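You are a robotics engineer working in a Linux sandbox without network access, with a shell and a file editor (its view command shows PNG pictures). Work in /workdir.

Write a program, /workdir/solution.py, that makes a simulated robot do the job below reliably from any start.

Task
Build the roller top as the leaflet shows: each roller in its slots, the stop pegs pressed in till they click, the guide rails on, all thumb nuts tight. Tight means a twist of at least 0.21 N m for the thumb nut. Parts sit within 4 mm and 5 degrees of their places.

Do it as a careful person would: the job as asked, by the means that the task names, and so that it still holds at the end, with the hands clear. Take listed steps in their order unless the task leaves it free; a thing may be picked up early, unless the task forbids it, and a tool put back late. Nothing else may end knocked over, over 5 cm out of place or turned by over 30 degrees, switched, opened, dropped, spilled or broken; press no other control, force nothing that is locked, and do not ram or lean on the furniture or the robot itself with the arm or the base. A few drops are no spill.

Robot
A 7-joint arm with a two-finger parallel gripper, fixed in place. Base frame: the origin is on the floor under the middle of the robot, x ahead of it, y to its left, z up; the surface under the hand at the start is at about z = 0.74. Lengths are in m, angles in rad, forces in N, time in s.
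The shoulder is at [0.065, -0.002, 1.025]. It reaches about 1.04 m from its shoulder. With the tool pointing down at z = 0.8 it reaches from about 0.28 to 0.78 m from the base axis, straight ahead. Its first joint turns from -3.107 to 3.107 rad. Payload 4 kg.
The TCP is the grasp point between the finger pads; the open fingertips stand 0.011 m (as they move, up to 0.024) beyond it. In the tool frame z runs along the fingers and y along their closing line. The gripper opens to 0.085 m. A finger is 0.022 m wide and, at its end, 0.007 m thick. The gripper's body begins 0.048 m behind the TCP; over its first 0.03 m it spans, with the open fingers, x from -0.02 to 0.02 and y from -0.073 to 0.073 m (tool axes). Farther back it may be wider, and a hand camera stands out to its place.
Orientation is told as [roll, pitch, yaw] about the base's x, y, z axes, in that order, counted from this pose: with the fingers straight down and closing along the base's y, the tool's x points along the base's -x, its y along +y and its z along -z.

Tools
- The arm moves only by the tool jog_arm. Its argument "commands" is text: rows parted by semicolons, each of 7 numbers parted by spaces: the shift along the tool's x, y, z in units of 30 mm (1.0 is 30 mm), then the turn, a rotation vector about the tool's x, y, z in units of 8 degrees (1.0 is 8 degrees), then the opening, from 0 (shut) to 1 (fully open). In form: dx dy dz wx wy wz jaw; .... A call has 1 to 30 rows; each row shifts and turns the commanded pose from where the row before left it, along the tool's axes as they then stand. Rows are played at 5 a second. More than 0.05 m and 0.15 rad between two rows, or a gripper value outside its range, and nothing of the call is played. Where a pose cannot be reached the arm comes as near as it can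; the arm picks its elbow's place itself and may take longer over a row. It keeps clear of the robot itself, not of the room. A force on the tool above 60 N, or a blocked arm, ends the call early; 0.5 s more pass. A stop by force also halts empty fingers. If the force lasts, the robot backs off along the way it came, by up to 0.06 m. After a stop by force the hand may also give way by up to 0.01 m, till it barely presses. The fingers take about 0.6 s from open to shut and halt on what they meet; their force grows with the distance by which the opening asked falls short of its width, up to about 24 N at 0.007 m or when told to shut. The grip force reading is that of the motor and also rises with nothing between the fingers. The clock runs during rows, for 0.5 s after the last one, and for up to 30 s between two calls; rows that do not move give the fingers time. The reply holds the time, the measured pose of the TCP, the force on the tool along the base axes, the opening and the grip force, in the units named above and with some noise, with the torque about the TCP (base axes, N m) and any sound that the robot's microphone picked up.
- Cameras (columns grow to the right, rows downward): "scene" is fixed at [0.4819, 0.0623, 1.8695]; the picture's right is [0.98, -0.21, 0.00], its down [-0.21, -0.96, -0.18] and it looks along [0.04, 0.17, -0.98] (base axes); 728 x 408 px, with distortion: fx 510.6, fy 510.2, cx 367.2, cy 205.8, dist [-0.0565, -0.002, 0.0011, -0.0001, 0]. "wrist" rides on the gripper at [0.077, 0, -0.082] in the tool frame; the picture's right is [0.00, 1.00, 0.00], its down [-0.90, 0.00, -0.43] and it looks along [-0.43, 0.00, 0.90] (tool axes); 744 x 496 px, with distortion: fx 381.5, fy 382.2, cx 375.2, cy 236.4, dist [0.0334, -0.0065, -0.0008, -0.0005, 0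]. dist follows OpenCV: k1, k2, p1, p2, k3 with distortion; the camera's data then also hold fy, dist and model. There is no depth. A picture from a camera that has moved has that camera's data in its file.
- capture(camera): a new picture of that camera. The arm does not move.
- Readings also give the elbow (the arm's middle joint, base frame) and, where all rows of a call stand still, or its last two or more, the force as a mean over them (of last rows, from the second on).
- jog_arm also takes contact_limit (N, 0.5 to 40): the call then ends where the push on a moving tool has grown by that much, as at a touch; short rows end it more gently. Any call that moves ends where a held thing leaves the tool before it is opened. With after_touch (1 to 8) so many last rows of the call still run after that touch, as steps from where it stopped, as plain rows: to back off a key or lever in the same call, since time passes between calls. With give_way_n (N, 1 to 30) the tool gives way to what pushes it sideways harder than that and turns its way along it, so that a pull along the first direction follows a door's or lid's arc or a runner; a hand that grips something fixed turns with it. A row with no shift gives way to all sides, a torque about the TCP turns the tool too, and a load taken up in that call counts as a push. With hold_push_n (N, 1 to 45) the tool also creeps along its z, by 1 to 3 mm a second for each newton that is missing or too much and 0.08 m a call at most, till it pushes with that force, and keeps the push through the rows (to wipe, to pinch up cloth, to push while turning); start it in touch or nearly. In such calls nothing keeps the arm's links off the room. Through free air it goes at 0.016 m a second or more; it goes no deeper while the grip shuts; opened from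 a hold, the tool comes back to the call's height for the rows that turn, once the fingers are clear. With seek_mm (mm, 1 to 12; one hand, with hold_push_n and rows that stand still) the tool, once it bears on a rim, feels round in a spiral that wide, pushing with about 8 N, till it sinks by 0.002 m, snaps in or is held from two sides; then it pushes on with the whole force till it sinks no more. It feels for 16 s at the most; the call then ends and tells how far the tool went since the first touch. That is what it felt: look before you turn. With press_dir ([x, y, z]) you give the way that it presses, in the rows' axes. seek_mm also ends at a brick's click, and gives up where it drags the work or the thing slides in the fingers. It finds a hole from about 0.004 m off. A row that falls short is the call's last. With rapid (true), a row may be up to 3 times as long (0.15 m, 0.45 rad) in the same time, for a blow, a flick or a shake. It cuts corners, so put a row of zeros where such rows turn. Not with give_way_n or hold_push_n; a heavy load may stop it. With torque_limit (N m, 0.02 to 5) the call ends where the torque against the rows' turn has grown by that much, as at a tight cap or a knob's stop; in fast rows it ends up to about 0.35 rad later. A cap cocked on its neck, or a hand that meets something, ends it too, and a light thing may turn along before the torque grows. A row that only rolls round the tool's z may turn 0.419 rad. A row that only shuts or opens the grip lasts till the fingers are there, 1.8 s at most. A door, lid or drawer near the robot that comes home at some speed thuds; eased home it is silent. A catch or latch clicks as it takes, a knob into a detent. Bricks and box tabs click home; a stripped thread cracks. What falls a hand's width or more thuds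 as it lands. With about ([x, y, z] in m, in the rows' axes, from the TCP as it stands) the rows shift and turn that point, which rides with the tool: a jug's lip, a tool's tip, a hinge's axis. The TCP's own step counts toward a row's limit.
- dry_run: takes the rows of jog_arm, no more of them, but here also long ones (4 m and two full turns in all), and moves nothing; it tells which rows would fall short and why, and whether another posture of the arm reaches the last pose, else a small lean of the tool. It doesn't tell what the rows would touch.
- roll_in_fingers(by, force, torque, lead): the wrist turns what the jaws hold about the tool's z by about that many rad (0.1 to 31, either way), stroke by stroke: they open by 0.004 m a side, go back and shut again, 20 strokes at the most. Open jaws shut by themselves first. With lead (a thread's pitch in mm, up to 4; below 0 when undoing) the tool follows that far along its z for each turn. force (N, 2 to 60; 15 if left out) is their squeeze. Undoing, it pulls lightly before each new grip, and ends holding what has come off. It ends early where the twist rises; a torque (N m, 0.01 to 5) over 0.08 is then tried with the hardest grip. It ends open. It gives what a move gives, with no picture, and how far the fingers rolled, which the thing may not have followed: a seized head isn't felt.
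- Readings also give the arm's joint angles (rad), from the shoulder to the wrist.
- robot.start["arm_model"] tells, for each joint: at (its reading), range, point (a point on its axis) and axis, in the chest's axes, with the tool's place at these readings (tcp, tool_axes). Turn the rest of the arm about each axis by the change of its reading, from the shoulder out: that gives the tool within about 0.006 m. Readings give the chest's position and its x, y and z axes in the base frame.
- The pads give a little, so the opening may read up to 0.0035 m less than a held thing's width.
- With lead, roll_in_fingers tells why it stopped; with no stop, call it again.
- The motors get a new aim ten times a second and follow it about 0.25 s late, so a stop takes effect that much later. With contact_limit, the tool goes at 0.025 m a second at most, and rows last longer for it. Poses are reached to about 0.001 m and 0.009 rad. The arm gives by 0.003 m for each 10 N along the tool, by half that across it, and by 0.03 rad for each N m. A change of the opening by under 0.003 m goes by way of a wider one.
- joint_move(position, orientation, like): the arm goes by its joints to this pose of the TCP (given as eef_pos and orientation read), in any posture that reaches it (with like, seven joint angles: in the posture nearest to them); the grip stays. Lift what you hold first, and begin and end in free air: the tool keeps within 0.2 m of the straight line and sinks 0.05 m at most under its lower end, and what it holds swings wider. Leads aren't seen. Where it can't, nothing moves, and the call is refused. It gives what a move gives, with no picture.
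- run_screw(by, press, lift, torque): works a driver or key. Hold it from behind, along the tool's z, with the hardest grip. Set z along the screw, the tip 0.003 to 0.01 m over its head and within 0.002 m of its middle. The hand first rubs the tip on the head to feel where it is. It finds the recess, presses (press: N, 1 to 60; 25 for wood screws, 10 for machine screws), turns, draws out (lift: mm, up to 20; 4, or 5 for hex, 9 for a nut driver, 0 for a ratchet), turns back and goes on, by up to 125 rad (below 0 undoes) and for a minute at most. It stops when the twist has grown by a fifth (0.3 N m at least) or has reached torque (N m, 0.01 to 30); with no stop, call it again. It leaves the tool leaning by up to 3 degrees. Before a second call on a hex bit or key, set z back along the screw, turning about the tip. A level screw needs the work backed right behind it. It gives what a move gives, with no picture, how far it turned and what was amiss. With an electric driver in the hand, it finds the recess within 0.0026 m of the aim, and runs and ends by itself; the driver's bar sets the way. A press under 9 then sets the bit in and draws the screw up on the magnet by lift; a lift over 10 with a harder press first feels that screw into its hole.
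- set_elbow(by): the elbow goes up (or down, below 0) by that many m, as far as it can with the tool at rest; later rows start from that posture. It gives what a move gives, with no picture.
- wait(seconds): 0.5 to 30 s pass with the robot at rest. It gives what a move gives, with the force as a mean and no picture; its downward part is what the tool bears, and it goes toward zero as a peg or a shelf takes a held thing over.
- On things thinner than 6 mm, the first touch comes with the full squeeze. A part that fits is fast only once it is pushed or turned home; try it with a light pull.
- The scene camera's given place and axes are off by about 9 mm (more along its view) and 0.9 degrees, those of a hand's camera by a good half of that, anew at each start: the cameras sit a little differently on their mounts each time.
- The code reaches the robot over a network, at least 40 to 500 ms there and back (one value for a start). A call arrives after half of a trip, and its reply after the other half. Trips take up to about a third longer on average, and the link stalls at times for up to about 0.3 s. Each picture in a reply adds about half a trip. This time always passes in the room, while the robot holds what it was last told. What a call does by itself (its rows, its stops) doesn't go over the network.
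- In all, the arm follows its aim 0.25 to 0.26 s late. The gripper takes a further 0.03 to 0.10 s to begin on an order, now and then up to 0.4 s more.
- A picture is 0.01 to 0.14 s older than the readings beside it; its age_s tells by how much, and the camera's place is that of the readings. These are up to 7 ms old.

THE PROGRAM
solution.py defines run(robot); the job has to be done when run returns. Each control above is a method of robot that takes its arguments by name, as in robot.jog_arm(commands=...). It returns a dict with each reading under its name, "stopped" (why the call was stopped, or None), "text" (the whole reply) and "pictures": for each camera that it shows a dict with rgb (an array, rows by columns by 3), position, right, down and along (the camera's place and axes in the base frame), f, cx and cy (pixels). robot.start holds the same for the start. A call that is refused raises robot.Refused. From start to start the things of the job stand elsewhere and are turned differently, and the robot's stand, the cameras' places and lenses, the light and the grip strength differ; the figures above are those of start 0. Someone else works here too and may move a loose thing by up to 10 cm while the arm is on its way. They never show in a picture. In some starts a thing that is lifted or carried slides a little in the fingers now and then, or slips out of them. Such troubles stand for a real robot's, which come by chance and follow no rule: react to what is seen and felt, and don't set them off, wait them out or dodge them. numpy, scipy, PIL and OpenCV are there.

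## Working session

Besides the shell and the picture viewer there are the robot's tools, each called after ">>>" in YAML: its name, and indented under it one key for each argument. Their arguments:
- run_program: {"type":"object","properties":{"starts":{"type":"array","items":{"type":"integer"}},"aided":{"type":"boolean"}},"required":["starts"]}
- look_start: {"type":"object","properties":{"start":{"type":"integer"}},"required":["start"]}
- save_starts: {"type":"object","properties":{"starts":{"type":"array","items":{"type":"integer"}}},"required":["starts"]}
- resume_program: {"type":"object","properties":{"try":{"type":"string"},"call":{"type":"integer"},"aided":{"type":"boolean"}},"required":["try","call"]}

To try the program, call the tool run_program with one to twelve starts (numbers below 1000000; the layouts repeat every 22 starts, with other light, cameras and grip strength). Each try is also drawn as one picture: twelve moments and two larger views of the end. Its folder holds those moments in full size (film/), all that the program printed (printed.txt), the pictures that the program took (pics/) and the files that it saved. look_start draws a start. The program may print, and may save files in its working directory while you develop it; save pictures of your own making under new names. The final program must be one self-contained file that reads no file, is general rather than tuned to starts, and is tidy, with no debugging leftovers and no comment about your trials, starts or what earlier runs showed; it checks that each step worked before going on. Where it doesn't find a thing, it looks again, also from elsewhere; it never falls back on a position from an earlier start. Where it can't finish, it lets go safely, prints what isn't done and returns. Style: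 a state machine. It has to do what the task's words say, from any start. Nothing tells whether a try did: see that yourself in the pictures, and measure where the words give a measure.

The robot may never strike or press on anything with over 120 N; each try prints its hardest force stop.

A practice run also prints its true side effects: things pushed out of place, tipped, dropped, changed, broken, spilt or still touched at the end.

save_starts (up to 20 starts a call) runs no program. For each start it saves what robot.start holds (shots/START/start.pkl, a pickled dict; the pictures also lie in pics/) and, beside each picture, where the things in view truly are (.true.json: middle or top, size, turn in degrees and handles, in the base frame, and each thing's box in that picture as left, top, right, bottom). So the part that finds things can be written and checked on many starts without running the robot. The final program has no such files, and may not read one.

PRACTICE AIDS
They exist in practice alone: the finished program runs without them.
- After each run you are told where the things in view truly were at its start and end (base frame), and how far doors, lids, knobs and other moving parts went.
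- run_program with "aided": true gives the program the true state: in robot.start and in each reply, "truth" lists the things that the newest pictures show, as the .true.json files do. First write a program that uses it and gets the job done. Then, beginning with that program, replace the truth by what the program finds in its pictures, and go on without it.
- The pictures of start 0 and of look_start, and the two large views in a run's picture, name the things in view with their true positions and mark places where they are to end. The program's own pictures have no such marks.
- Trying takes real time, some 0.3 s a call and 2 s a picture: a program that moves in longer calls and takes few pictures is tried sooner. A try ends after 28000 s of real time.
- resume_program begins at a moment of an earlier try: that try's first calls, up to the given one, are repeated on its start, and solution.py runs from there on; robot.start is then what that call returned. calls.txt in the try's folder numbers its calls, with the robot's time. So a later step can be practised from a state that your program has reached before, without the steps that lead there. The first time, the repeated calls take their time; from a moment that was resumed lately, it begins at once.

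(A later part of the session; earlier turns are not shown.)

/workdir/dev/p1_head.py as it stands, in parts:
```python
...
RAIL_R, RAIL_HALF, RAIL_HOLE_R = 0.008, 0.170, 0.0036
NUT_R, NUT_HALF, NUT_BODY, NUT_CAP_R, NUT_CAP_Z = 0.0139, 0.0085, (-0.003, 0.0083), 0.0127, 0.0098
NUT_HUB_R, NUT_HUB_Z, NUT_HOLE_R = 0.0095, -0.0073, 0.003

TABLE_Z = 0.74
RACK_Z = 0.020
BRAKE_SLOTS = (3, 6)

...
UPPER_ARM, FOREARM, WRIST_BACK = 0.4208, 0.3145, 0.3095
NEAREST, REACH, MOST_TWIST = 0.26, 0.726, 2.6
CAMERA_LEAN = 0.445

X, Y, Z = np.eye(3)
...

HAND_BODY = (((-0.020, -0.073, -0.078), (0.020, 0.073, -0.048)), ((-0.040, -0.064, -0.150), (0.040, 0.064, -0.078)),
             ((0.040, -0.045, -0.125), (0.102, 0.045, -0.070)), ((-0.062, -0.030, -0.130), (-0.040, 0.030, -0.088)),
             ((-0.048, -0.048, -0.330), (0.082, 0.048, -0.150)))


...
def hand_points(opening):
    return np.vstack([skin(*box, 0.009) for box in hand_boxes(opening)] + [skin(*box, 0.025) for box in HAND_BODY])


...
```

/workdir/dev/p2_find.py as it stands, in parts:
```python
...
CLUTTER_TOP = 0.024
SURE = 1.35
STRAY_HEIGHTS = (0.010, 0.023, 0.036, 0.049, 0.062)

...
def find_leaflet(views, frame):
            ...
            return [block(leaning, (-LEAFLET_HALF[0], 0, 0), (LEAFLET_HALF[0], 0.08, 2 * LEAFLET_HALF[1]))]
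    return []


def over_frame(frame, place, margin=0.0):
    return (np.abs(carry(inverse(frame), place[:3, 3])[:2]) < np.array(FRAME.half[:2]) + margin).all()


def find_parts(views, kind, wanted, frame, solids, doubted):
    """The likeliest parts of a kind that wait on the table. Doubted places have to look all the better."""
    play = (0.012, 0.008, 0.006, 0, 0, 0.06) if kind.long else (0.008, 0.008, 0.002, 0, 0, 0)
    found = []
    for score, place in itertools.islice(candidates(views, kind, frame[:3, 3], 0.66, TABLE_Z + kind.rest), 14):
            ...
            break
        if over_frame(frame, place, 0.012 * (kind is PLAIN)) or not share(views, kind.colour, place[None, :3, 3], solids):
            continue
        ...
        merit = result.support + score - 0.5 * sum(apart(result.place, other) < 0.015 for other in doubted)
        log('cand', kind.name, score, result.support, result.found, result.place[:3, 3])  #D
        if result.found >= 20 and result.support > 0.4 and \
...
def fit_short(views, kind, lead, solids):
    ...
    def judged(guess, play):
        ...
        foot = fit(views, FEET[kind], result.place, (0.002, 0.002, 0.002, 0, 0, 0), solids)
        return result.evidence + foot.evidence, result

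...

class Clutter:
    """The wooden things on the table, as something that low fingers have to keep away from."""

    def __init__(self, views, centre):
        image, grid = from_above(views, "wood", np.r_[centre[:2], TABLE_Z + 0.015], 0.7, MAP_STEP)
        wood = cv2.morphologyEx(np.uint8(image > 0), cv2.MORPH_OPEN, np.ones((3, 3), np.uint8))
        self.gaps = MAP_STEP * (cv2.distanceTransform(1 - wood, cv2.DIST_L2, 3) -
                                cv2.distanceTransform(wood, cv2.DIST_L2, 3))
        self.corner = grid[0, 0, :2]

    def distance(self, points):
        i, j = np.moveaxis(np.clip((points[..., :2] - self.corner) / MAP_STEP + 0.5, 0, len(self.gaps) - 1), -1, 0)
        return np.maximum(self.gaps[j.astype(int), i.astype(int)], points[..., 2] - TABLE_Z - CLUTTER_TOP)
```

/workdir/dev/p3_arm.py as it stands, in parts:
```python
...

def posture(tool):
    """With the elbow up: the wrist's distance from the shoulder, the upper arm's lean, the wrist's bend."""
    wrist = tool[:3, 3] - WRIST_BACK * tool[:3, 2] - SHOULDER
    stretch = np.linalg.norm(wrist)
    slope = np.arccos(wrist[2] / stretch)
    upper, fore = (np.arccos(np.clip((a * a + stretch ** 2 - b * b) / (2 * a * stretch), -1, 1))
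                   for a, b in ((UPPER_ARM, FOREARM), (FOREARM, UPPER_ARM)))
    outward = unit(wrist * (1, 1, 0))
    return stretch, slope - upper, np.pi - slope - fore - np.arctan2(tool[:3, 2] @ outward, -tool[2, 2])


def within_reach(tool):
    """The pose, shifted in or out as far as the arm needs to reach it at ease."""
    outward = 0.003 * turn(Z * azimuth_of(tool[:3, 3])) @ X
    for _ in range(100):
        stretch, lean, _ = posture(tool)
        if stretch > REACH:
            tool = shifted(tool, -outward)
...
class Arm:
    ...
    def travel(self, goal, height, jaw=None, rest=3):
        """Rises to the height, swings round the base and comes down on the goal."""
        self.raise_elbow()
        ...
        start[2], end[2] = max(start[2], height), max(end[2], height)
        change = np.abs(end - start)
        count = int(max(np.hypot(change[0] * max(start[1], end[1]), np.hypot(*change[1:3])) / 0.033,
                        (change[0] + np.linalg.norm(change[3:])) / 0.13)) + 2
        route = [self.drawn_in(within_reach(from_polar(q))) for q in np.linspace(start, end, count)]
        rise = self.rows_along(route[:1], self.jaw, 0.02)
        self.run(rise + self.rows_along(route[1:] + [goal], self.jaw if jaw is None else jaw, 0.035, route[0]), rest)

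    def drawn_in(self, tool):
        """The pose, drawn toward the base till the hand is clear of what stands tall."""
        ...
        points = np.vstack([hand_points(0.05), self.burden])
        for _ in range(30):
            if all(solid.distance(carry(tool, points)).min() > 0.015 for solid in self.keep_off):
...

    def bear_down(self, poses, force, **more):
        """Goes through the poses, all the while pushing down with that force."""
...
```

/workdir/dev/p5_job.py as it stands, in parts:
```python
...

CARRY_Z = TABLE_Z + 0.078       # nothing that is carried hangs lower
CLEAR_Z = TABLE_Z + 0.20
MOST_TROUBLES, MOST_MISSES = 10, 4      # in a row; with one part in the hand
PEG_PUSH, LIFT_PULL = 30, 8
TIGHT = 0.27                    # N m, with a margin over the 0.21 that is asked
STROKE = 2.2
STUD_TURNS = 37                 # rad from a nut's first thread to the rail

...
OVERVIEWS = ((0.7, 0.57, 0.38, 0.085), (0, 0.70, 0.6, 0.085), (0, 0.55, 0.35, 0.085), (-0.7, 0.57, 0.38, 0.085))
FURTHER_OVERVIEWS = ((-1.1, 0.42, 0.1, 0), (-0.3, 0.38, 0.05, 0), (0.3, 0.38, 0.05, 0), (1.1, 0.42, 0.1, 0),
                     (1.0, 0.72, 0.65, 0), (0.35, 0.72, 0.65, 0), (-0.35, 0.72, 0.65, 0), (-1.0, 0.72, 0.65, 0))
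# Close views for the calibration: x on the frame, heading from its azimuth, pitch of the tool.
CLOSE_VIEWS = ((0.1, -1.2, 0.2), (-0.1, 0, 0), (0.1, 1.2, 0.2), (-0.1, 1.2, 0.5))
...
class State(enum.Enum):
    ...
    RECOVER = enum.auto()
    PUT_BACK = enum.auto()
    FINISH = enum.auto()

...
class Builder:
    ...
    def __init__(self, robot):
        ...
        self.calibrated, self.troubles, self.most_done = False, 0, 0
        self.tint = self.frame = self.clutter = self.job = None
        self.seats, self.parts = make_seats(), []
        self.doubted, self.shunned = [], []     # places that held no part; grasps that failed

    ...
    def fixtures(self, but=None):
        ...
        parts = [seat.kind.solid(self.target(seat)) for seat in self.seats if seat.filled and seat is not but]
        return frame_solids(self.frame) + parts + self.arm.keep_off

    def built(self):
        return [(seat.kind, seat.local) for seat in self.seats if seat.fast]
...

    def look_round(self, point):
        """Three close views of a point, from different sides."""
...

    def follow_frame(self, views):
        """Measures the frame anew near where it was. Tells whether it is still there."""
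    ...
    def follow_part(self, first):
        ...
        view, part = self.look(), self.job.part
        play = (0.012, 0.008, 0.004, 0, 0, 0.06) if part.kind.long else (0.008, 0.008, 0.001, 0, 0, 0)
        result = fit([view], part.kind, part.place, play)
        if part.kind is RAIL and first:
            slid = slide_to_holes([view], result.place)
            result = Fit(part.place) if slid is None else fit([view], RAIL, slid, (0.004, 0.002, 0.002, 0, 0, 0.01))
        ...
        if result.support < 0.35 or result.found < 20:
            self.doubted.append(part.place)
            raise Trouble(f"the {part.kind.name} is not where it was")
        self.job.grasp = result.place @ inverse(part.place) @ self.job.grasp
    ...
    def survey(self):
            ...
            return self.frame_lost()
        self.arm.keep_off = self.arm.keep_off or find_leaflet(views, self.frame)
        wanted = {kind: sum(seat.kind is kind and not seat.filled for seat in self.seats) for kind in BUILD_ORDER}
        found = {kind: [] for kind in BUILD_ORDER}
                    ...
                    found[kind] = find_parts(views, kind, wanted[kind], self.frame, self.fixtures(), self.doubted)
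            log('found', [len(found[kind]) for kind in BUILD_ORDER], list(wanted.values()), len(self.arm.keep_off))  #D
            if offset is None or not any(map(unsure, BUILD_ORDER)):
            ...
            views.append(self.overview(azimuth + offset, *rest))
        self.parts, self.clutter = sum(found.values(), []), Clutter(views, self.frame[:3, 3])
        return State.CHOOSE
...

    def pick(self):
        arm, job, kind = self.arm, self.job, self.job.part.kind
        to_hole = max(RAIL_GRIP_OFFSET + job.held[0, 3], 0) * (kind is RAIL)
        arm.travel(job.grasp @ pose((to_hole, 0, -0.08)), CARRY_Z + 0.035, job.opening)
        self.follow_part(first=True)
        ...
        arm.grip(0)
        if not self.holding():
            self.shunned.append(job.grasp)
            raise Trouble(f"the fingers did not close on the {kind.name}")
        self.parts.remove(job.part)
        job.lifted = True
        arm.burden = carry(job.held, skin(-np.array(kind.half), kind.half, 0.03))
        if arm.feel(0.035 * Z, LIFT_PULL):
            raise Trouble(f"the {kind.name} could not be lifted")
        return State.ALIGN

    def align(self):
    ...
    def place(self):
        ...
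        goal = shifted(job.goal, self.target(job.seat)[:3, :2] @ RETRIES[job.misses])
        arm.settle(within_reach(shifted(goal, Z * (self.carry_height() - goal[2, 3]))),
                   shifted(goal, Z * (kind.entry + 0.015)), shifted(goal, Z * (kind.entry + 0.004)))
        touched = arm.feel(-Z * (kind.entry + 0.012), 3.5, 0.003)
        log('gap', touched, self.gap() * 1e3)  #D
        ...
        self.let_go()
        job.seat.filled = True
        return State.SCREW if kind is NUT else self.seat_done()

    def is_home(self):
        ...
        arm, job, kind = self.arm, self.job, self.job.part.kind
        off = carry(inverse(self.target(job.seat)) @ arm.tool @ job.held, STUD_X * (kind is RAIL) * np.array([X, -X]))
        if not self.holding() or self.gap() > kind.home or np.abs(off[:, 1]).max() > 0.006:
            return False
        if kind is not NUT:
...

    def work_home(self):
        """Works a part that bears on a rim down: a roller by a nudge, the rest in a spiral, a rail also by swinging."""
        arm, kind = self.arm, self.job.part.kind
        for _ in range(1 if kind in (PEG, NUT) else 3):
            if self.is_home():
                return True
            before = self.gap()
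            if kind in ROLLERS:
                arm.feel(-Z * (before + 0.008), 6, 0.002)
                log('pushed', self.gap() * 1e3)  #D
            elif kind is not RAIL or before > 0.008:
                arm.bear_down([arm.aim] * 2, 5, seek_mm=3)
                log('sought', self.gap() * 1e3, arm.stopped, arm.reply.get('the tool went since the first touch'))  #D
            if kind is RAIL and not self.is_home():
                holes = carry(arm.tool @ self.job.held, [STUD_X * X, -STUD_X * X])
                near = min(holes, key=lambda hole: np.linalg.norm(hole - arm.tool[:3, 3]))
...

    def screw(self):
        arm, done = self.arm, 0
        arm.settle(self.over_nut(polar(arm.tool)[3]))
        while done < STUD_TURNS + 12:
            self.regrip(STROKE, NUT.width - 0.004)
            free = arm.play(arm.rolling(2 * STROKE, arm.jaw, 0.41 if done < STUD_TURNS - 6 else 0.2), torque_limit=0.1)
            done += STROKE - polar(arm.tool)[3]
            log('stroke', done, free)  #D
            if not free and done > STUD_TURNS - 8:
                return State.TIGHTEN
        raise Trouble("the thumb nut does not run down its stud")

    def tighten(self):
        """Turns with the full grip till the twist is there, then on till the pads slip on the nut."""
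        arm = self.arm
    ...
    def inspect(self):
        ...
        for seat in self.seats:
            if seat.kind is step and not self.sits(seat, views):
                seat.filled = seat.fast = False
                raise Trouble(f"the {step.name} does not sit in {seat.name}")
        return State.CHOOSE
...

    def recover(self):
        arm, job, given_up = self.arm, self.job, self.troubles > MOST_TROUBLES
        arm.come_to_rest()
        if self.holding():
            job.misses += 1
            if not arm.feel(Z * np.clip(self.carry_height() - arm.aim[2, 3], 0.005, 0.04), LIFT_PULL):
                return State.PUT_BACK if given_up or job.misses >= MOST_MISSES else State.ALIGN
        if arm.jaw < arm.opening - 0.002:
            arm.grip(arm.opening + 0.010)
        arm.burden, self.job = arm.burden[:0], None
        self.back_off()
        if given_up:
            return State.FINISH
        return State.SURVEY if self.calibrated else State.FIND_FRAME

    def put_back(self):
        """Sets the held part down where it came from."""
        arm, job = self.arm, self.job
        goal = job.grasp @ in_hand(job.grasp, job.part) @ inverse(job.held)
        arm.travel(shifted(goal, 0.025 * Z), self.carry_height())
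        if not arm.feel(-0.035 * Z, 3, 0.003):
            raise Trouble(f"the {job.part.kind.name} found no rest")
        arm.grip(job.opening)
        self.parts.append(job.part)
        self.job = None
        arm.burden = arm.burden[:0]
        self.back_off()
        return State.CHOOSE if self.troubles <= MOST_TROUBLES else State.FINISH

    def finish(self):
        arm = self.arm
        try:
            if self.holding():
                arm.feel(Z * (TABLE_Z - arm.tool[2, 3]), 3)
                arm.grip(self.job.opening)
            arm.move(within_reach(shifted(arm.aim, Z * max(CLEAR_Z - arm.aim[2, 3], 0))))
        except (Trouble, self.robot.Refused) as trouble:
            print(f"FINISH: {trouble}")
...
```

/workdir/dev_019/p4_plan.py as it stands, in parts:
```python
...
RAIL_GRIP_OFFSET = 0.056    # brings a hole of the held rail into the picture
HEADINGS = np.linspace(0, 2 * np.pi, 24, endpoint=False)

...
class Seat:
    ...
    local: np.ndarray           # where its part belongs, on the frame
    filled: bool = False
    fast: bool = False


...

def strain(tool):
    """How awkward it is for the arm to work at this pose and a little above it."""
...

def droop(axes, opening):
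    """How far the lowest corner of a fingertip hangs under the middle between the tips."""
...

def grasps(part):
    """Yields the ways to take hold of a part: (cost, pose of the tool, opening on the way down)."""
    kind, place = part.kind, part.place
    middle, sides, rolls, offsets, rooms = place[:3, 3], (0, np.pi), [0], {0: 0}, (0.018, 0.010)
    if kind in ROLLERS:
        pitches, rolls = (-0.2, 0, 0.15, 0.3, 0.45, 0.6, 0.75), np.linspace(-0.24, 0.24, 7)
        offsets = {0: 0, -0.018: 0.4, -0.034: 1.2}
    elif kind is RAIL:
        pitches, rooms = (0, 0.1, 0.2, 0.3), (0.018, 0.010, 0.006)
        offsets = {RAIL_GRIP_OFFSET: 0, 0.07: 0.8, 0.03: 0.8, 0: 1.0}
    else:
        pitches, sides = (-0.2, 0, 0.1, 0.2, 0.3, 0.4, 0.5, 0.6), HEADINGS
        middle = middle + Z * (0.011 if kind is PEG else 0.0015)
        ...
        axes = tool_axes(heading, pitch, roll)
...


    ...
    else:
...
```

```bash
cd /workdir; cat > /tmp/e4.py <<'E'
exec(open('/workdir/dev/ed.py').read())
sub('1',"(-0.003, 0.0083), 0.0127, 0.0098","(-0.004, 0.0073), 0.0127, 0.0088")
sub('1',"0.0095, -0.0073, 0.003","0.0095, -0.0083, 0.003")
sub('2',"result.evidence + foot.evidence, result","result.evidence + 2 * foot.evidence, result")
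sub('1','''HAND_BODY = (((-0.020, -0.073, -0.078), (0.020, 0.073, -0.048)), ((-0.040, -0.064, -0.150), (0.040, 0.064, -0.078)),
             ((0.040, -0.045, -0.125), (0.102, 0.045, -0.070)), ((-0.062, -0.030, -0.130), (-0.040, 0.030, -0.088)),
             ((-0.048, -0.048, -0.330), (0.082, 0.048, -0.150)))
''','''def body_boxes(opening):
    """Those of the gripper's body, the camera and the wrist."""
    span = min(opening / 2 + 0.045, 0.073)
    return [((-0.020, -span, -0.078), (0.020, span, -0.048)), ((-0.040, -0.064, -0.150), (0.040, 0.064, -0.078)),
            ((0.040, -0.045, -0.125), (0.102, 0.045, -0.070)), ((-0.062, -0.030, -0.130), (-0.040, 0.030, -0.088)),
            ((-0.048, -0.048, -0.330), (0.082, 0.048, -0.150))]
''')
sub('1',"    return np.vstack([skin(*box, 0.009) for box in hand_boxes(opening)] + [skin(*box, 0.025) for box in HAND_BODY])",
"    return np.vstack([skin(*box, 0.009) for box in hand_boxes(opening)] +\n                     [skin(*box, 0.025) for box in body_boxes(opening)])")
sub('1',"TABLE_Z = 0.74\n","TABLE_Z = 0.74\nCARRY_Z = TABLE_Z + 0.078       # nothing that is carried hangs lower\n")
sub('5',"CARRY_Z = TABLE_Z + 0.078       # nothing that is carried hangs lower\n","")
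sub('1',"NEAREST, REACH, MOST_TWIST = 0.26, 0.726, 2.6\n","NEAREST, REACH, MOST_TWIST = 0.26, 0.726, 2.6\nSTEEP, MOST_TILT = 0.8, 1.2\n")

# finding
sub('2','''    return []


def over_frame''','''    return []


def behind(frame):
    """All the room behind the frame that a leaflet could take up."""
    yaw = yaw_of(frame) + np.pi * (frame[:3, 1] @ (frame[:3, 3] - SHOULDER) < 0)
    leaning = pose(frame[:3, 3], turn(Z * yaw)) @ pose(0.12 * Y, turn(X * -LEAFLET_LEAN))
    return [block(leaning, (-0.34, 0, 0), (0.34, 0.2, 2 * LEAFLET_HALF[1]))]


def over_frame''')
cut('2',"        if over_frame(frame, place, 0.012","        log('cand'",'''        sightings = sum(share([view], kind.colour, place[None, :3, 3], solids) > 0 for view in views)
        if not sightings or radius_of(place[:3, 3]) > FARTHEST or over_frame(frame, place, 0.012 * (kind is PLAIN)):
            continue
        result = fit(views, kind, place, play, solids)
        doubts = sum(apart(result.place, other) < 0.015 for other in doubted)
        merit = result.support + score - 0.5 * doubts - 0.3 * (sightings < 2)
''')
sub('2',"SURE = 1.35\n","SURE, FARTHEST = 1.35, 0.95\n")
cut('2','class Clutter:',None,'''class Clutter:
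    """What shows in a colour on the table, but for the given parts, as something that low fingers keep away from."""

    def __init__(self, views, centre, colour, least, but=()):
        image, grid = from_above(views, colour, np.r_[centre[:2], TABLE_Z + 0.015], 0.7, MAP_STEP)
        for part in but:
            image[part.solid.distance(grid) < 0.012] = -0.5
        taken = cv2.morphologyEx(np.uint8(image > least), cv2.MORPH_OPEN, np.ones((3, 3), np.uint8))
        self.gaps = MAP_STEP * (cv2.distanceTransform(1 - taken, cv2.DIST_L2, 3) -
                                cv2.distanceTransform(taken, cv2.DIST_L2, 3))
        self.corner = grid[0, 0, :2]

    def distance(self, points):
        """Its height is only guessed, so that depth within it counts for little."""
        i, j = np.moveaxis(np.clip((points[..., :2] - self.corner) / MAP_STEP + 0.5, 0, len(self.gaps) - 1), -1, 0)
        gap = np.maximum(self.gaps[j.astype(int), i.astype(int)], points[..., 2] - TABLE_Z - CLUTTER_TOP)
        return np.maximum(gap, 0.1 * gap - 0.003)
''')

# arm
cut('3','def posture(tool):','def within_reach(','''def posture(tool):
    """With the elbow up: the wrist's distance from the shoulder, the upper arm's lean, the wrist's bend
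    in the arm's plane, and the tool's lean out of that plane."""
    wrist = tool[:3, 3] - WRIST_BACK * tool[:3, 2] - SHOULDER
    stretch = np.linalg.norm(wrist)
    slope = np.arccos(wrist[2] / stretch)
    upper, fore = (np.arccos(np.clip((a * a + stretch ** 2 - b * b) / (2 * a * stretch), -1, 1))
                   for a, b in ((UPPER_ARM, FOREARM), (FOREARM, UPPER_ARM)))
    outward, aside, up = tool[:3, 2] @ turn(Z * np.arctan2(wrist[1], wrist[0]))
    return stretch, slope - upper, np.pi - slope - fore - np.arctan2(outward, -up), abs(aside)


''')
sub('3',"        stretch, lean, _ = posture(tool)\n","        stretch, lean, *_ = posture(tool)\n")
cut('3','''        change = np.abs(end - start)
''','        rise = self','''        knots = [start] + [q * (1, 1, 1, 1, 0, 0) for q in (start, end) if np.hypot(*q[4:]) > STEEP] + [end]
        route = []
        for a, b in zip(knots, knots[1:]):
            change = np.abs(b - a)
            count = int(max(np.hypot(change[0] * max(a[1], b[1]), np.hypot(*change[1:3])) / 0.033,
                            (change[0] + np.linalg.norm(change[3:])) / 0.13)) + 2
            route += [self.cleared(from_polar(q)) for q in np.linspace(a, b, count)]
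''')
sub('3','''        """Rises to the height, swings round the base and comes down on the goal."""''','''        """Rises to the height, swings round the base, never with a steep tool, and comes down on the goal."""''')
cut('3','    def drawn_in(self, tool):','        for _ in range(30):','''    def cleared(self, tool):
        """The pose, raised till the burden hangs clear, and drawn in from what stands tall."""
        tool = within_reach(shifted(tool, Z * (CARRY_Z - carry(tool, self.burden)[:, 2].min(initial=CARRY_Z))))
        inward = -0.005 * turn(Z * azimuth_of(tool[:3, 3])) @ X
        points = np.vstack([hand_points(0.05), self.burden])
''')
sub('3','''    def bear_down(self''','''    def lift(self, by, limit):
        """Draws what is held straight up. Tells whether it has come free."""
        blocked = self.feel(Z * by, limit)
        return not blocked and np.linalg.norm(self.force) < 5 and np.linalg.norm(self.reply["wrist_torque"]) < 0.6

    def bear_down(self''')

# planning
sub('4','''    filled: bool = False
    fast: bool = False
''','''    toll: float = 0.0           # what a plan pays for choosing it
    filled: bool = False
    fast: bool = False
    checked: bool = False
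    screwed: float = 0.0        # how far its nut has been turned

    def holds(self, local):
        """Tells whether a part at that pose on the frame is in this seat. A nut may be anywhere on its thread."""
        off = inverse(self.local) @ local
        axis = off[:3, 0] - X * np.sign(off[0, 0]) if self.kind.long else off[:3, 2] - Z
        return np.linalg.norm(off[:2, 3]) < 0.004 and off[2, 3] < (NUT.home if self.kind is NUT else 0.004) and \\
            np.linalg.norm(axis) < (0.004 / self.kind.half[0] if self.kind.long else 0.3)
''')
sub('4',"HEADINGS = np","RAIL_TIPPING = 1.05         # a rail that is let go at this roll comes down on its next face\nHEADINGS = np")
cut('4','def strain(tool):','def droop(','''def rests(part, frame, solids):
    """Free places on the table, as seats, where a part lies a quarter turn nearer its proper way up, or as it did."""
    kind, spots = part.kind, []
    yaws = np.pi / 2 + HEADINGS[:12 if kind.long else 1:2]
    for offset, radius, yaw in itertools.product(np.linspace(-1.3, 1.3, 27), (0.42, 0.48, 0.54, 0.6), yaws):
        azimuth = azimuth_of(frame[:3, 3]) + offset
        spot = pose(around(azimuth, radius, TABLE_Z), turn(Z * (azimuth + yaw)))
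        footprint = carry(spot, np.linspace(-X, X, 15) * kind.half[0])
        room = min(solid.distance(footprint).min() for solid in solids)
        spots.append((ramp(room, 0.1, 0.03) + 10 * ramp(room, 0.03, 0) + 0.3 * apart(spot, part.place), spot))
    chosen, seats = [], []
    for toll, spot in sorted(spots, key=lambda spot: spot[0]):
        if len(chosen) == 5 or any(apart(spot, other) < 0.08 for other in chosen):
            continue
        chosen.append(spot)
        for turns, sign in itertools.product(range(1 + (part.quarters > 0)), (-1, 1)):
            axes = turn(sign * (X * RAIL_TIPPING * turns if kind.long else Y * np.pi / 2 * (part.quarters - turns)))
            local = inverse(frame) @ spot @ pose(Z * (np.abs(axes[2]) @ kind.half + 0.003), axes)
            seats.append(Seat("the table", kind, local, toll + 5 * (turns == 0 and part.quarters > 0)))
    return seats


def strain(tool):
    """How awkward it is for the arm to work at this pose and a little above it."""
    stretch, lean, bend, aside = posture(tool)
    tilt = np.arccos(np.clip(-tool[2, 2], -1, 1))
    if tilt > MOST_TILT or stretch < NEAREST:
        return np.inf
    highest, twist = posture(shifted(tool, 0.035 * Z))[0], abs(polar(tool)[3])
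    bend += 0.8 * aside
    if max(stretch, highest) > REACH or twist > MOST_TWIST - 0.8 * aside * (tilt > STEEP) or bend < -0.3:
        return np.inf
    return 0.05 * twist + 0.6 * ramp(twist, 2.1, MOST_TWIST) + ramp(bend, 0.45, 0.0) + 5 * ramp(bend, 0.0, -0.3) + \\
        ramp(lean, 0.35, 0.1) + 0.2 * ramp(highest, REACH - 0.015, REACH) + 2 * ramp(tilt, STEEP, MOST_TILT)


def crowding(tool, opening, solids):
    """How near the hand comes to things and to the table. The fingertips count twice."""
    local = hand_points(round(opening, 3))
    points, tips = carry(tool, local), local[:, 2] > TIP - 0.006
    if points[:, 2].min() < TABLE_Z + 0.0005:
        return np.inf
    gaps = np.array([solid.distance(points) for solid in solids] + [np.ones(len(points))])
    gaps = np.r_[gaps.min(1), gaps[:, tips].min(1), points[local[:, 2] < -0.04, 2].min() - TABLE_Z - 0.005]
    return (ramp(gaps, 0.010, 0.0) ** 2 + 600 * np.maximum(0.001 - gaps, 0)).sum()


''')
cut('4','def grasps(part):','def in_hand(','''def grasps(part):
    """Yields the ways to take hold of a part: (cost, pose of the tool, opening on the way down)."""
    kind, level, low = part.kind, part.level, part.kind.low
    middle = carry(inverse(level) @ part.place, Z * {PEG: 0.011, NUT: 0.0015}.get(kind, 0))
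    sides, rolls, offsets, rooms = (0, np.pi), [0], {0: 0}, (0.018, 0.010, 0.006)[:2 + part.stray]
    lifts, per_pitch = (0, 0.004)[:1 + part.stray], 3
    if kind in ROLLERS:
        pitches, rolls, per_pitch = (-0.2, 0, 0.15, 0.3, 0.45, 0.6, 0.75), np.linspace(-0.24, 0.24, 7), 1.5
        offsets = {0: 0, -0.018: 0.4, -0.034: 1.2, **({0.025: 1.0} if part.stray else {})}
    elif kind is RAIL and part.quarters:
        pitches, offsets, lifts, low = [0], {0: 0, -0.035: 0.5, 0.035: 0.5, -0.07: 1.5, 0.07: 1.5}, [0], -0.004
    elif kind is RAIL:
        pitches, rooms, lifts = (0, 0.1, 0.2, 0.3), (0.018, 0.010, 0.006), (0, 0.004)
        offsets = {RAIL_GRIP_OFFSET: 0, 0.07: 0.8, 0.03: 0.8, 0: 1.0, **({0.1: 2.5} if part.stray else {})}
    elif part.quarters:
        pitches, per_pitch, sides = np.linspace(-0.75, 1.05, 13), 0, sides if part.quarters == 1 else HEADINGS[::2]
        offsets, lifts = {0: 0, -0.005: 0.3, 0.005: 0.3, -0.01: 0.6, 0.01: 0.6}, (0, 0.003)
        low = kind.half[0 if part.quarters == 1 else 2] - 0.0015
    else:
        pitches, sides = (-0.2, 0, 0.1, 0.2, 0.3, 0.4, 0.5, 0.6), HEADINGS
    for side, pitch, roll in itertools.product(sides, pitches, rolls):
        axes, ahead = tool_axes(side, pitch, roll), turn(Z * side) @ X
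        for along, room, lift in itertools.product(offsets, rooms, lifts):
            opening = kind.width + room
            tool = lowered(middle + along * ahead, axes, lift - low + droop(axes, opening))
            across, _, deep = carry(inverse(tool), middle)
            if kind.long or (abs(across) < PAD_HALF - 0.003 and deep < TIP - 0.002 * (part.quarters > 0) + 0.003):
                cost = per_pitch * abs(pitch) + 14 * abs(roll) + offsets[along] + 40 * (0.018 - room) + 200 * lift
                yield cost + 2 * ramp(deep, TIP - 0.006, TIP) * (part.quarters > 0), level @ tool, opening


''')
sub('4','''    for angle in (0, np.pi) if kind.long else HEADINGS:
        tool = target @ pose(axes=turn(Z * angle)) @ inverse(held)
''','''    for angle in (0, np.pi) if kind.long or abs(target[2, 2]) < 0.5 else HEADINGS:
        tool = turned(target, Z * angle, target[:3, 3]) @ inverse(held)
''')
sub('4','''    grasp: np.ndarray
    opening: float
    held: np.ndarray
    goal: np.ndarray
    cost: float
''','''    grasp: np.ndarray = None    # the tool's pose as it takes the part
    opening: float = 0.0
    held: np.ndarray = None     # the part's pose in the tool frame
    goal: np.ndarray = None     # the tool's pose with the part in the seat
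    cost: float = 0.0
''')
sub('4',"            more += REACH + 0.2 - radius_of(","            more += seat.toll + FARTHEST - radius_of(")
sub('4',"        for seat in seats if cost < bound else ():\n","        for seat in seats:\n            if cost + seat.toll >= bound:\n                continue\n")

# states
sub('5',"MOST_TROUBLES, MOST_MISSES = 10, 4 ","MOST_TROUBLES, MOST_MISSES = 14, 4 ")
cut('5','FURTHER_OVERVIEWS =','# Close views','''FURTHER_OVERVIEWS = ((-1.1, 0.42, 0.1, 0), (-0.35, 0.72, 0.65, 0), (-0.3, 0.38, 0.05, 0), (0.3, 0.38, 0.05, 0),
                     (0.35, 0.72, 0.65, 0), (1.1, 0.42, 0.1, 0), (1.0, 0.72, 0.65, 0), (-1.0, 0.72, 0.65, 0))
''')
sub('5',"    PUT_BACK = enum.auto()\n","    SEARCH = enum.auto()\n    SET_DOWN = enum.auto()\n")
sub('5','''        self.tint = self.frame = self.clutter = self.job = None
        self.seats, self.parts = make_seats(), []
''','''        self.tint = self.frame = self.job = None
        self.wood = self.things = None          # maps of what else lies on the table
        self.lead = None                        # where a part may have got to
        self.seats, self.parts, self.leaflet = make_seats(), [], []
''')
sub('5',"+ parts + self.arm.keep_off","+ parts + self.leaflet")
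sub('5','''    def built(self):''','''    def accounted_for(self, kind):
        """The parts of a kind that are known to be in their seats or waiting, as solids."""
        return [kind.solid(self.target(seat)) for seat in self.seats if seat.filled and seat.kind is kind] + \\
            [part.solid for part in self.parts if part.kind is kind]

    def built(self):''')
cut('5','    def look_round(','    def follow_frame(','''    def look_round(self, point, distance):
        """Three close views of a point, from different sides."""
        views, pitch = [], 0.1 if distance > 0.25 else -0.1
        sides = (-1.4, 0, 1.4) if polar(self.arm.tool)[3] < 0 else (1.4, 0, -1.4)
        for heading in sides:
            goal = viewpoint(point, distance, azimuth_of(point) + heading,
                             0.65 if heading == 0 and radius_of(point) > 0.68 else pitch)
            self.arm.travel(self.arm.cleared(goal), CARRY_Z + 0.05, FULL_OPENING)
            views.append(self.look())
        return views

''')
cut('5','        play = (0.012, 0.008, 0.004, 0, 0, 0.06) if','            slid = slide','''        play = (0.012, 0.008, 0.004, 0, 0, 0.06) if part.kind.long else \\
            (0.008, 0.008, 0.001, 0, 0, 0.15 * (part.quarters == 1))
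        result = fit([view], part.kind, part.place, play, axes=part.level[:3, :3])
        if part.kind is RAIL and first and not part.quarters:
''')
sub('5','''            self.doubted.append(part.place)
            raise Trouble(f"the {part.kind.name} is not where''','''            self.parts.remove(part)
            self.lead = part.place
            raise Trouble(f"the {part.kind.name} is not where''')
sub('5',"        self.arm.keep_off = self.arm.keep_off or find_leaflet(views, self.frame)\n","        self.leaflet = self.leaflet or find_leaflet(views, self.frame)\n        self.arm.keep_off = self.leaflet or behind(self.frame)\n")
sub('5',"len(self.arm.keep_off))","len(self.leaflet))")
cut('5',"        self.parts, self.clutter = sum(","    def pick(self):",'''        self.parts, centre = sum(found.values(), []), self.frame[:3, 3]
        self.wood, self.things = Clutter(views, centre, "wood", 0), Clutter(views, centre, "thing", -0.15, self.parts)
        for kind in {seat.kind for seat in self.open_seats() if len(found[seat.kind]) < wanted[seat.kind]}:
            known = self.accounted_for(kind) + [NUT.solid(place) for place in self.doubted]
            stray = find_stray(views, kind, centre, 0.66, self.fixtures(), known)
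            if stray is not None:
                self.lead = stray.place
                return State.SEARCH
        return State.CHOOSE

    def search(self):
        """Looks closely for a part that went astray. It may turn out to be in its seat."""
        seats, lead, self.lead = self.open_seats(), self.lead, None
        kind = seats[0].kind
        for distance, radius in ((0.3, 0.17), (0.26 if kind.long else 0.2, 0.03)):
            views = self.look_round(np.r_[lead[:2, 3], np.clip(lead[2, 3], TABLE_Z + 0.02, TABLE_Z + 0.05)], distance)
            self.follow_frame(views)
            part = find_stray(views, kind, lead[:3, 3], radius, self.fixtures(), self.accounted_for(kind))
            if part is None:
                self.doubted.append(lead)
                raise Trouble(f"no {kind.name} is found there")
            log('stray', part.place[:3, 3], part.quarters, part.place[2, 2], near(kind, part.place))  #D
            if kind.long and apart(part.place, lead) < 0.06:
                break
            lead = part.place
        for seat in seats:
            if not part.quarters and seat.holds(inverse(self.frame) @ part.place):
                self.job, seat.filled, seat.checked = Job(part, seat), True, kind is not NUT or seat.screwed > 0
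                if kind is not NUT:
                    return self.seat_done()
                self.arm.travel(self.over_nut(0) @ pose(-0.04 * Z), CARRY_Z + 0.035, NUT.width + 0.014)
                return State.SCREW
        self.parts.append(part)
        return State.CHOOSE

    def job_for(self, part, seats):
        """A job that takes the part to a seat, or else to a rest from which that is easier; or None."""
        fixed, others = self.fixtures(), [other.solid for other in self.parts if other is not part]
        beside = [solid for solid in fixed + others if solid.distance(part.place[:3, 3]) < 0.25]
        beside += [self.wood] * (part.kind not in ROLLERS)
        job = None if part.quarters else plan(part, seats, self.frame, beside, fixed, self.shunned)
        if job is None and part.stray:
            solids = fixed + others + [self.things]
            job = plan(part, rests(part, self.frame, solids), self.frame, beside, solids, self.shunned)
        return job

    def choose(self):
        seats = self.open_seats()
        if not seats:
            return State.FINISH
        kind = seats[0].kind
        parts = [part for part in self.parts if part.kind is kind]
        if len(parts) < len(seats):
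            raise Trouble(f"a {kind.name} is missing")
        if kind is RAIL:    # a rail that is built on next to the waiting one would be in the hand's way
            seats = [max(seats, key=lambda seat: sum(apart(self.target(seat), part.place) for part in parts))]
        jobs = []
        for part in sorted(parts, key=lambda part: (not part.stray, -radius_of(part.place[:3, 3]))):
            jobs.append(self.job_for(part, seats))
            if jobs[-1] and part.stray and over_frame(self.frame, part.place, 0.02):
                jobs = jobs[-1:]
                break
            if jobs[-1] and kind is not RAIL and jobs[-1].cost < 7:
                break
        self.job = min(filter(None, jobs), key=lambda job: job.cost, default=None)
        if self.job is None:
            self.doubted += [part.place for part in parts]
            raise Trouble(f"no {kind.name} is found within reach")
        log('job', kind.name, self.job.seat.name, self.job.cost, polar(self.job.grasp), self.job.opening, polar(self.job.goal), self.job.held[:3, 3])  #D
        return State.PICK

''')
sub('5',"max(RAIL_GRIP_OFFSET + job.held[0, 3], 0) * (kind is RAIL)","max(RAIL_GRIP_OFFSET + job.held[0, 3], 0) * (kind is RAIL and not job.part.quarters)")
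sub('5','''        if not self.holding():
            self.shunned.append(job.grasp)
            raise Trouble(f"the fingers did not close on the {kind.name}")
        self.parts.remove(job.part)
        job.lifted = True
        arm.burden = carry(job.held, skin(-np.array(kind.half), kind.half, 0.03))
        if arm.feel(0.035 * Z, LIFT_PULL):
            raise Trouble(f"the {kind.name} could not be lifted")
        return State.ALIGN
''','''        if not self.holding():
            self.shunned.append(job.grasp)
            raise Trouble(f"the fingers did not close on the {kind.name}")
        job.lifted = True
        arm.burden = carry(job.held, skin(-np.array(kind.half), kind.half, 0.03))
        if not (arm.lift(0.035, LIFT_PULL) and self.holding()):
            raise Trouble(f"the {kind.name} did not come up with the hand")
        return State.ALIGN if job.seat in self.seats else State.SET_DOWN
''')
sub('5','''            self.parts.remove(part)
            self.lead = part.place
''','')
sub('5','''        arm, job, kind = self.arm, self.job, self.job.part.kind
        to_hole''','''        arm, job, kind = self.arm, self.job, self.job.part.kind
        self.parts.remove(job.part)
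        to_hole''')
sub('5','''        arm.settle(within_reach(shifted(goal, Z * (self.carry_height() - goal[2, 3]))),
                   shifted(goal, Z * (kind.entry + 0.015)), shifted(goal, Z * (kind.entry + 0.004)))
''','''        arm.move(within_reach(shifted(goal, Z * (self.carry_height() - goal[2, 3]))), step=0.02, rest=0)
        if arm.feel(goal[:3, 3] + Z * (kind.entry + 0.013) - arm.aim[:3, 3], 8):
            raise Trouble(f"something is in the way over {job.seat.name}")
        arm.settle(shifted(goal, Z * (kind.entry + 0.004)))
''')
sub('5',"        job.seat.filled = True\n        return State.SCREW","        job.seat.filled, job.seat.screwed = True, 0.0\n        return State.SCREW")
sub('5','''        off = carry(inverse(self.target(job.seat)) @ arm.tool @ job.held, STUD_X * (kind is RAIL) * np.array([X, -X]))
        if not self.holding() or self.gap() > kind.home or np.abs(off[:, 1]).max() > 0.006:
''','''        aside = (inverse(self.target(job.seat)) @ arm.tool @ job.held)[1, 3]
        if not self.holding() or self.gap() > kind.home or abs(aside) > 0.008:
''')
cut('5','    def work_home(self):',"                holes = carry(",'''    def work_home(self):
        """Works a part that bears on a rim down: by a nudge, in a spiral, and a rail also by swinging it."""
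        arm, kind = self.arm, self.job.part.kind
        for _ in range(3 if kind.long else 1):
            if self.is_home():
                return True
            before = self.gap()
            if kind.long and before < 0.02:
                arm.feel(-Z * (before + 0.008), 6, 0.002)
                log('pushed', self.gap() * 1e3)  #D
            if not kind.long or (kind is RAIL and self.gap() > 0.008):
                arm.bear_down([arm.aim] * 2, 5, seek_mm=3)
                log('sought', self.gap() * 1e3, arm.stopped, arm.reply.get('the tool went since the first touch'))  #D
            if kind is RAIL and not self.is_home():
''')
cut('5','    def screw(self):','    def tighten(','''    def screw(self):
        arm, seat = self.arm, self.job.seat
        arm.settle(self.over_nut(polar(arm.tool)[3]))
        for _ in range(STROKES):
            self.regrip(STROKE, NUT.width - 0.004)
            step = 0.41 if seat.screwed < STUD_TURNS - 6 else 0.2
            free = arm.play(arm.rolling(2 * STROKE, arm.jaw, step), torque_limit=0.1)
            seat.screwed += STROKE - polar(arm.tool)[3]
            log('stroke', seat.screwed, free)  #D
            if not free and seat.screwed > STUD_TURNS - 8:
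                return State.TIGHTEN
        raise Trouble("the thumb nut does not run down its stud")

''')
sub('5',"STROKE = 2.2\n","STROKE, STROKES = 2.2, 13\n")
sub('5','''            if seat.kind is step and not self.sits(seat, views):
                seat.filled = seat.fast = False
''','''            if seat.kind is step and not seat.checked and not self.sits(seat, views):
                seat.filled = seat.fast = False
                self.lead = self.target(seat)
''')
cut('5','    def recover(self):','    def finish(self):','''    def recover(self):
        """Frees the hand. A part that is still held is tried again or put back, any other is looked for."""
        arm, job, given_up = self.arm, self.job, self.troubles > MOST_TROUBLES
        arm.come_to_rest()
        if job is not None:
            self.lead = arm.tool @ job.held if job.lifted else job.part.place
            carried, job.seat.filled = self.holding() and not job.seat.filled, False
            if carried and arm.lift(np.clip(self.carry_height() - arm.aim[2, 3], 0.005, 0.04), LIFT_PULL):
                job.misses += 1
                if job.seat in self.seats and job.misses < MOST_MISSES and not given_up:
                    return State.ALIGN
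                job.goal = job.grasp @ in_hand(job.grasp, job.part) @ inverse(job.held)
                return State.SET_DOWN
            arm.grip(max(arm.opening, job.part.kind.width) + 0.008)
            arm.burden, self.job = arm.burden[:0], None
        self.back_off()
        if given_up:
            return State.FINISH
        if self.lead is not None:
            return State.SEARCH
        return State.SURVEY if self.calibrated else State.FIND_FRAME

    def set_down(self):
        """Lays the held part on its rest, or back where it came from."""
        arm, job = self.arm, self.job
        arm.travel(shifted(job.goal, 0.03 * Z), CARRY_Z + 0.035)
        if not arm.feel(-0.042 * Z, 3, 0.003):
            raise Trouble(f"the {job.part.kind.name} found no rest")
        log('set down', between(job.goal, arm.tool) * 1e3)  #D
        self.lead, self.troubles = arm.tool @ job.held, self.troubles + 1
        room = 0.008
        arm.move(shifted(arm.tool, room / 2 * arm.tool[2, 1] * arm.tool[:3, 1]), jaw=arm.opening + room, rest=2)
        arm.burden, self.job = arm.burden[:0], None
        self.back_off()
        return State.SEARCH if self.troubles <= MOST_TROUBLES else State.FINISH

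''')
E
python3 /tmp/e4.py && python3 dev/build.py && python3 dev/undef.py; cat dev/t8.py
```

```text
1871 lines
unused local back hand_boxes
unused local s frame_solids
unused local own all_profiles
unused local span fit
unused local place find_frame
unused local blanked find_stray
unused local kind open_seats
unused local near work_home
unused: ['run', 'time']
unused methods: ['__init__', '__init__', '__init__', '__init__', 'find_frame', 'calibrate', 'survey', 'search', 'choose', 'pick', 'align', 'press', 'screw', 'tighten', 'inspect', 'recover', 'set_down']
long lines [722, 800, 1429, 1446, 1585, 1771, 1788, 1856, 1861, 1862, 1863]
import sys; sys.path.insert(0,'/workdir/dev')
for f in ('p1_head','p2_find','p3_arm','p4_plan'): exec(open(f'/workdir/dev/{f}.py').read())
from truth import things
import time
K={k.name:k for k in BUILD_ORDER}
for s in map(int,sys.argv[1:]):
    T=things(s); f=[t for t in T if 'frame' in t['name']][0]; F=pose((*f['centre'][:2],.74),turn(Z*np.radians(f['yaw'])))
    parts=[]
    for t in T:
        if t['name'] in K:
            p=Part(K[t['name']],pose(t['centre'],turn(Z*np.radians(t['yaw']+90*('roller' in t['name']))*K[t['name']].long)))
            if all(apart(p.place,q.place)>.01 for q in parts): parts.append(p)
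    seats=make_seats(); out=[]; t0=time.time()
    for kind in BUILD_ORDER:
        for p in sorted([p for p in parts if p.kind is kind],key=lambda p:-radius_of(p.place[:3,3])):
            free=[x for x in seats if x.kind is kind and not x.filled]
            if not free: break
            fixed=frame_solids(F)+[x.kind.solid(F@x.local) for x in seats if x.filled]
            j=plan(p,free,F,[q for q in fixed+[q.solid for q in parts if q is not p] if apart(q.place,p.place)<max(q.half)+.2],fixed,[])
            if j is None: out.append(kind.name[:2]+' NONE'); continue
            j.seat.filled=True; parts.remove(p); a=polar(j.grasp); b=polar(j.goal)
            if j.cost>1.3: out.append('%s r%.2f c%.1f t%.1f p%.2f r%.2f o%d>t%.1f %s'%(kind.name[:2],a[1],j.cost,a[3],a[4],a[5],j.opening*1e3,b[3],j.seat.name.replace('the ','')+' h'+str((j.held[:3,3]*1e3).round())))
    print(s,round(time.time()-t0),' | '.join(out))
```

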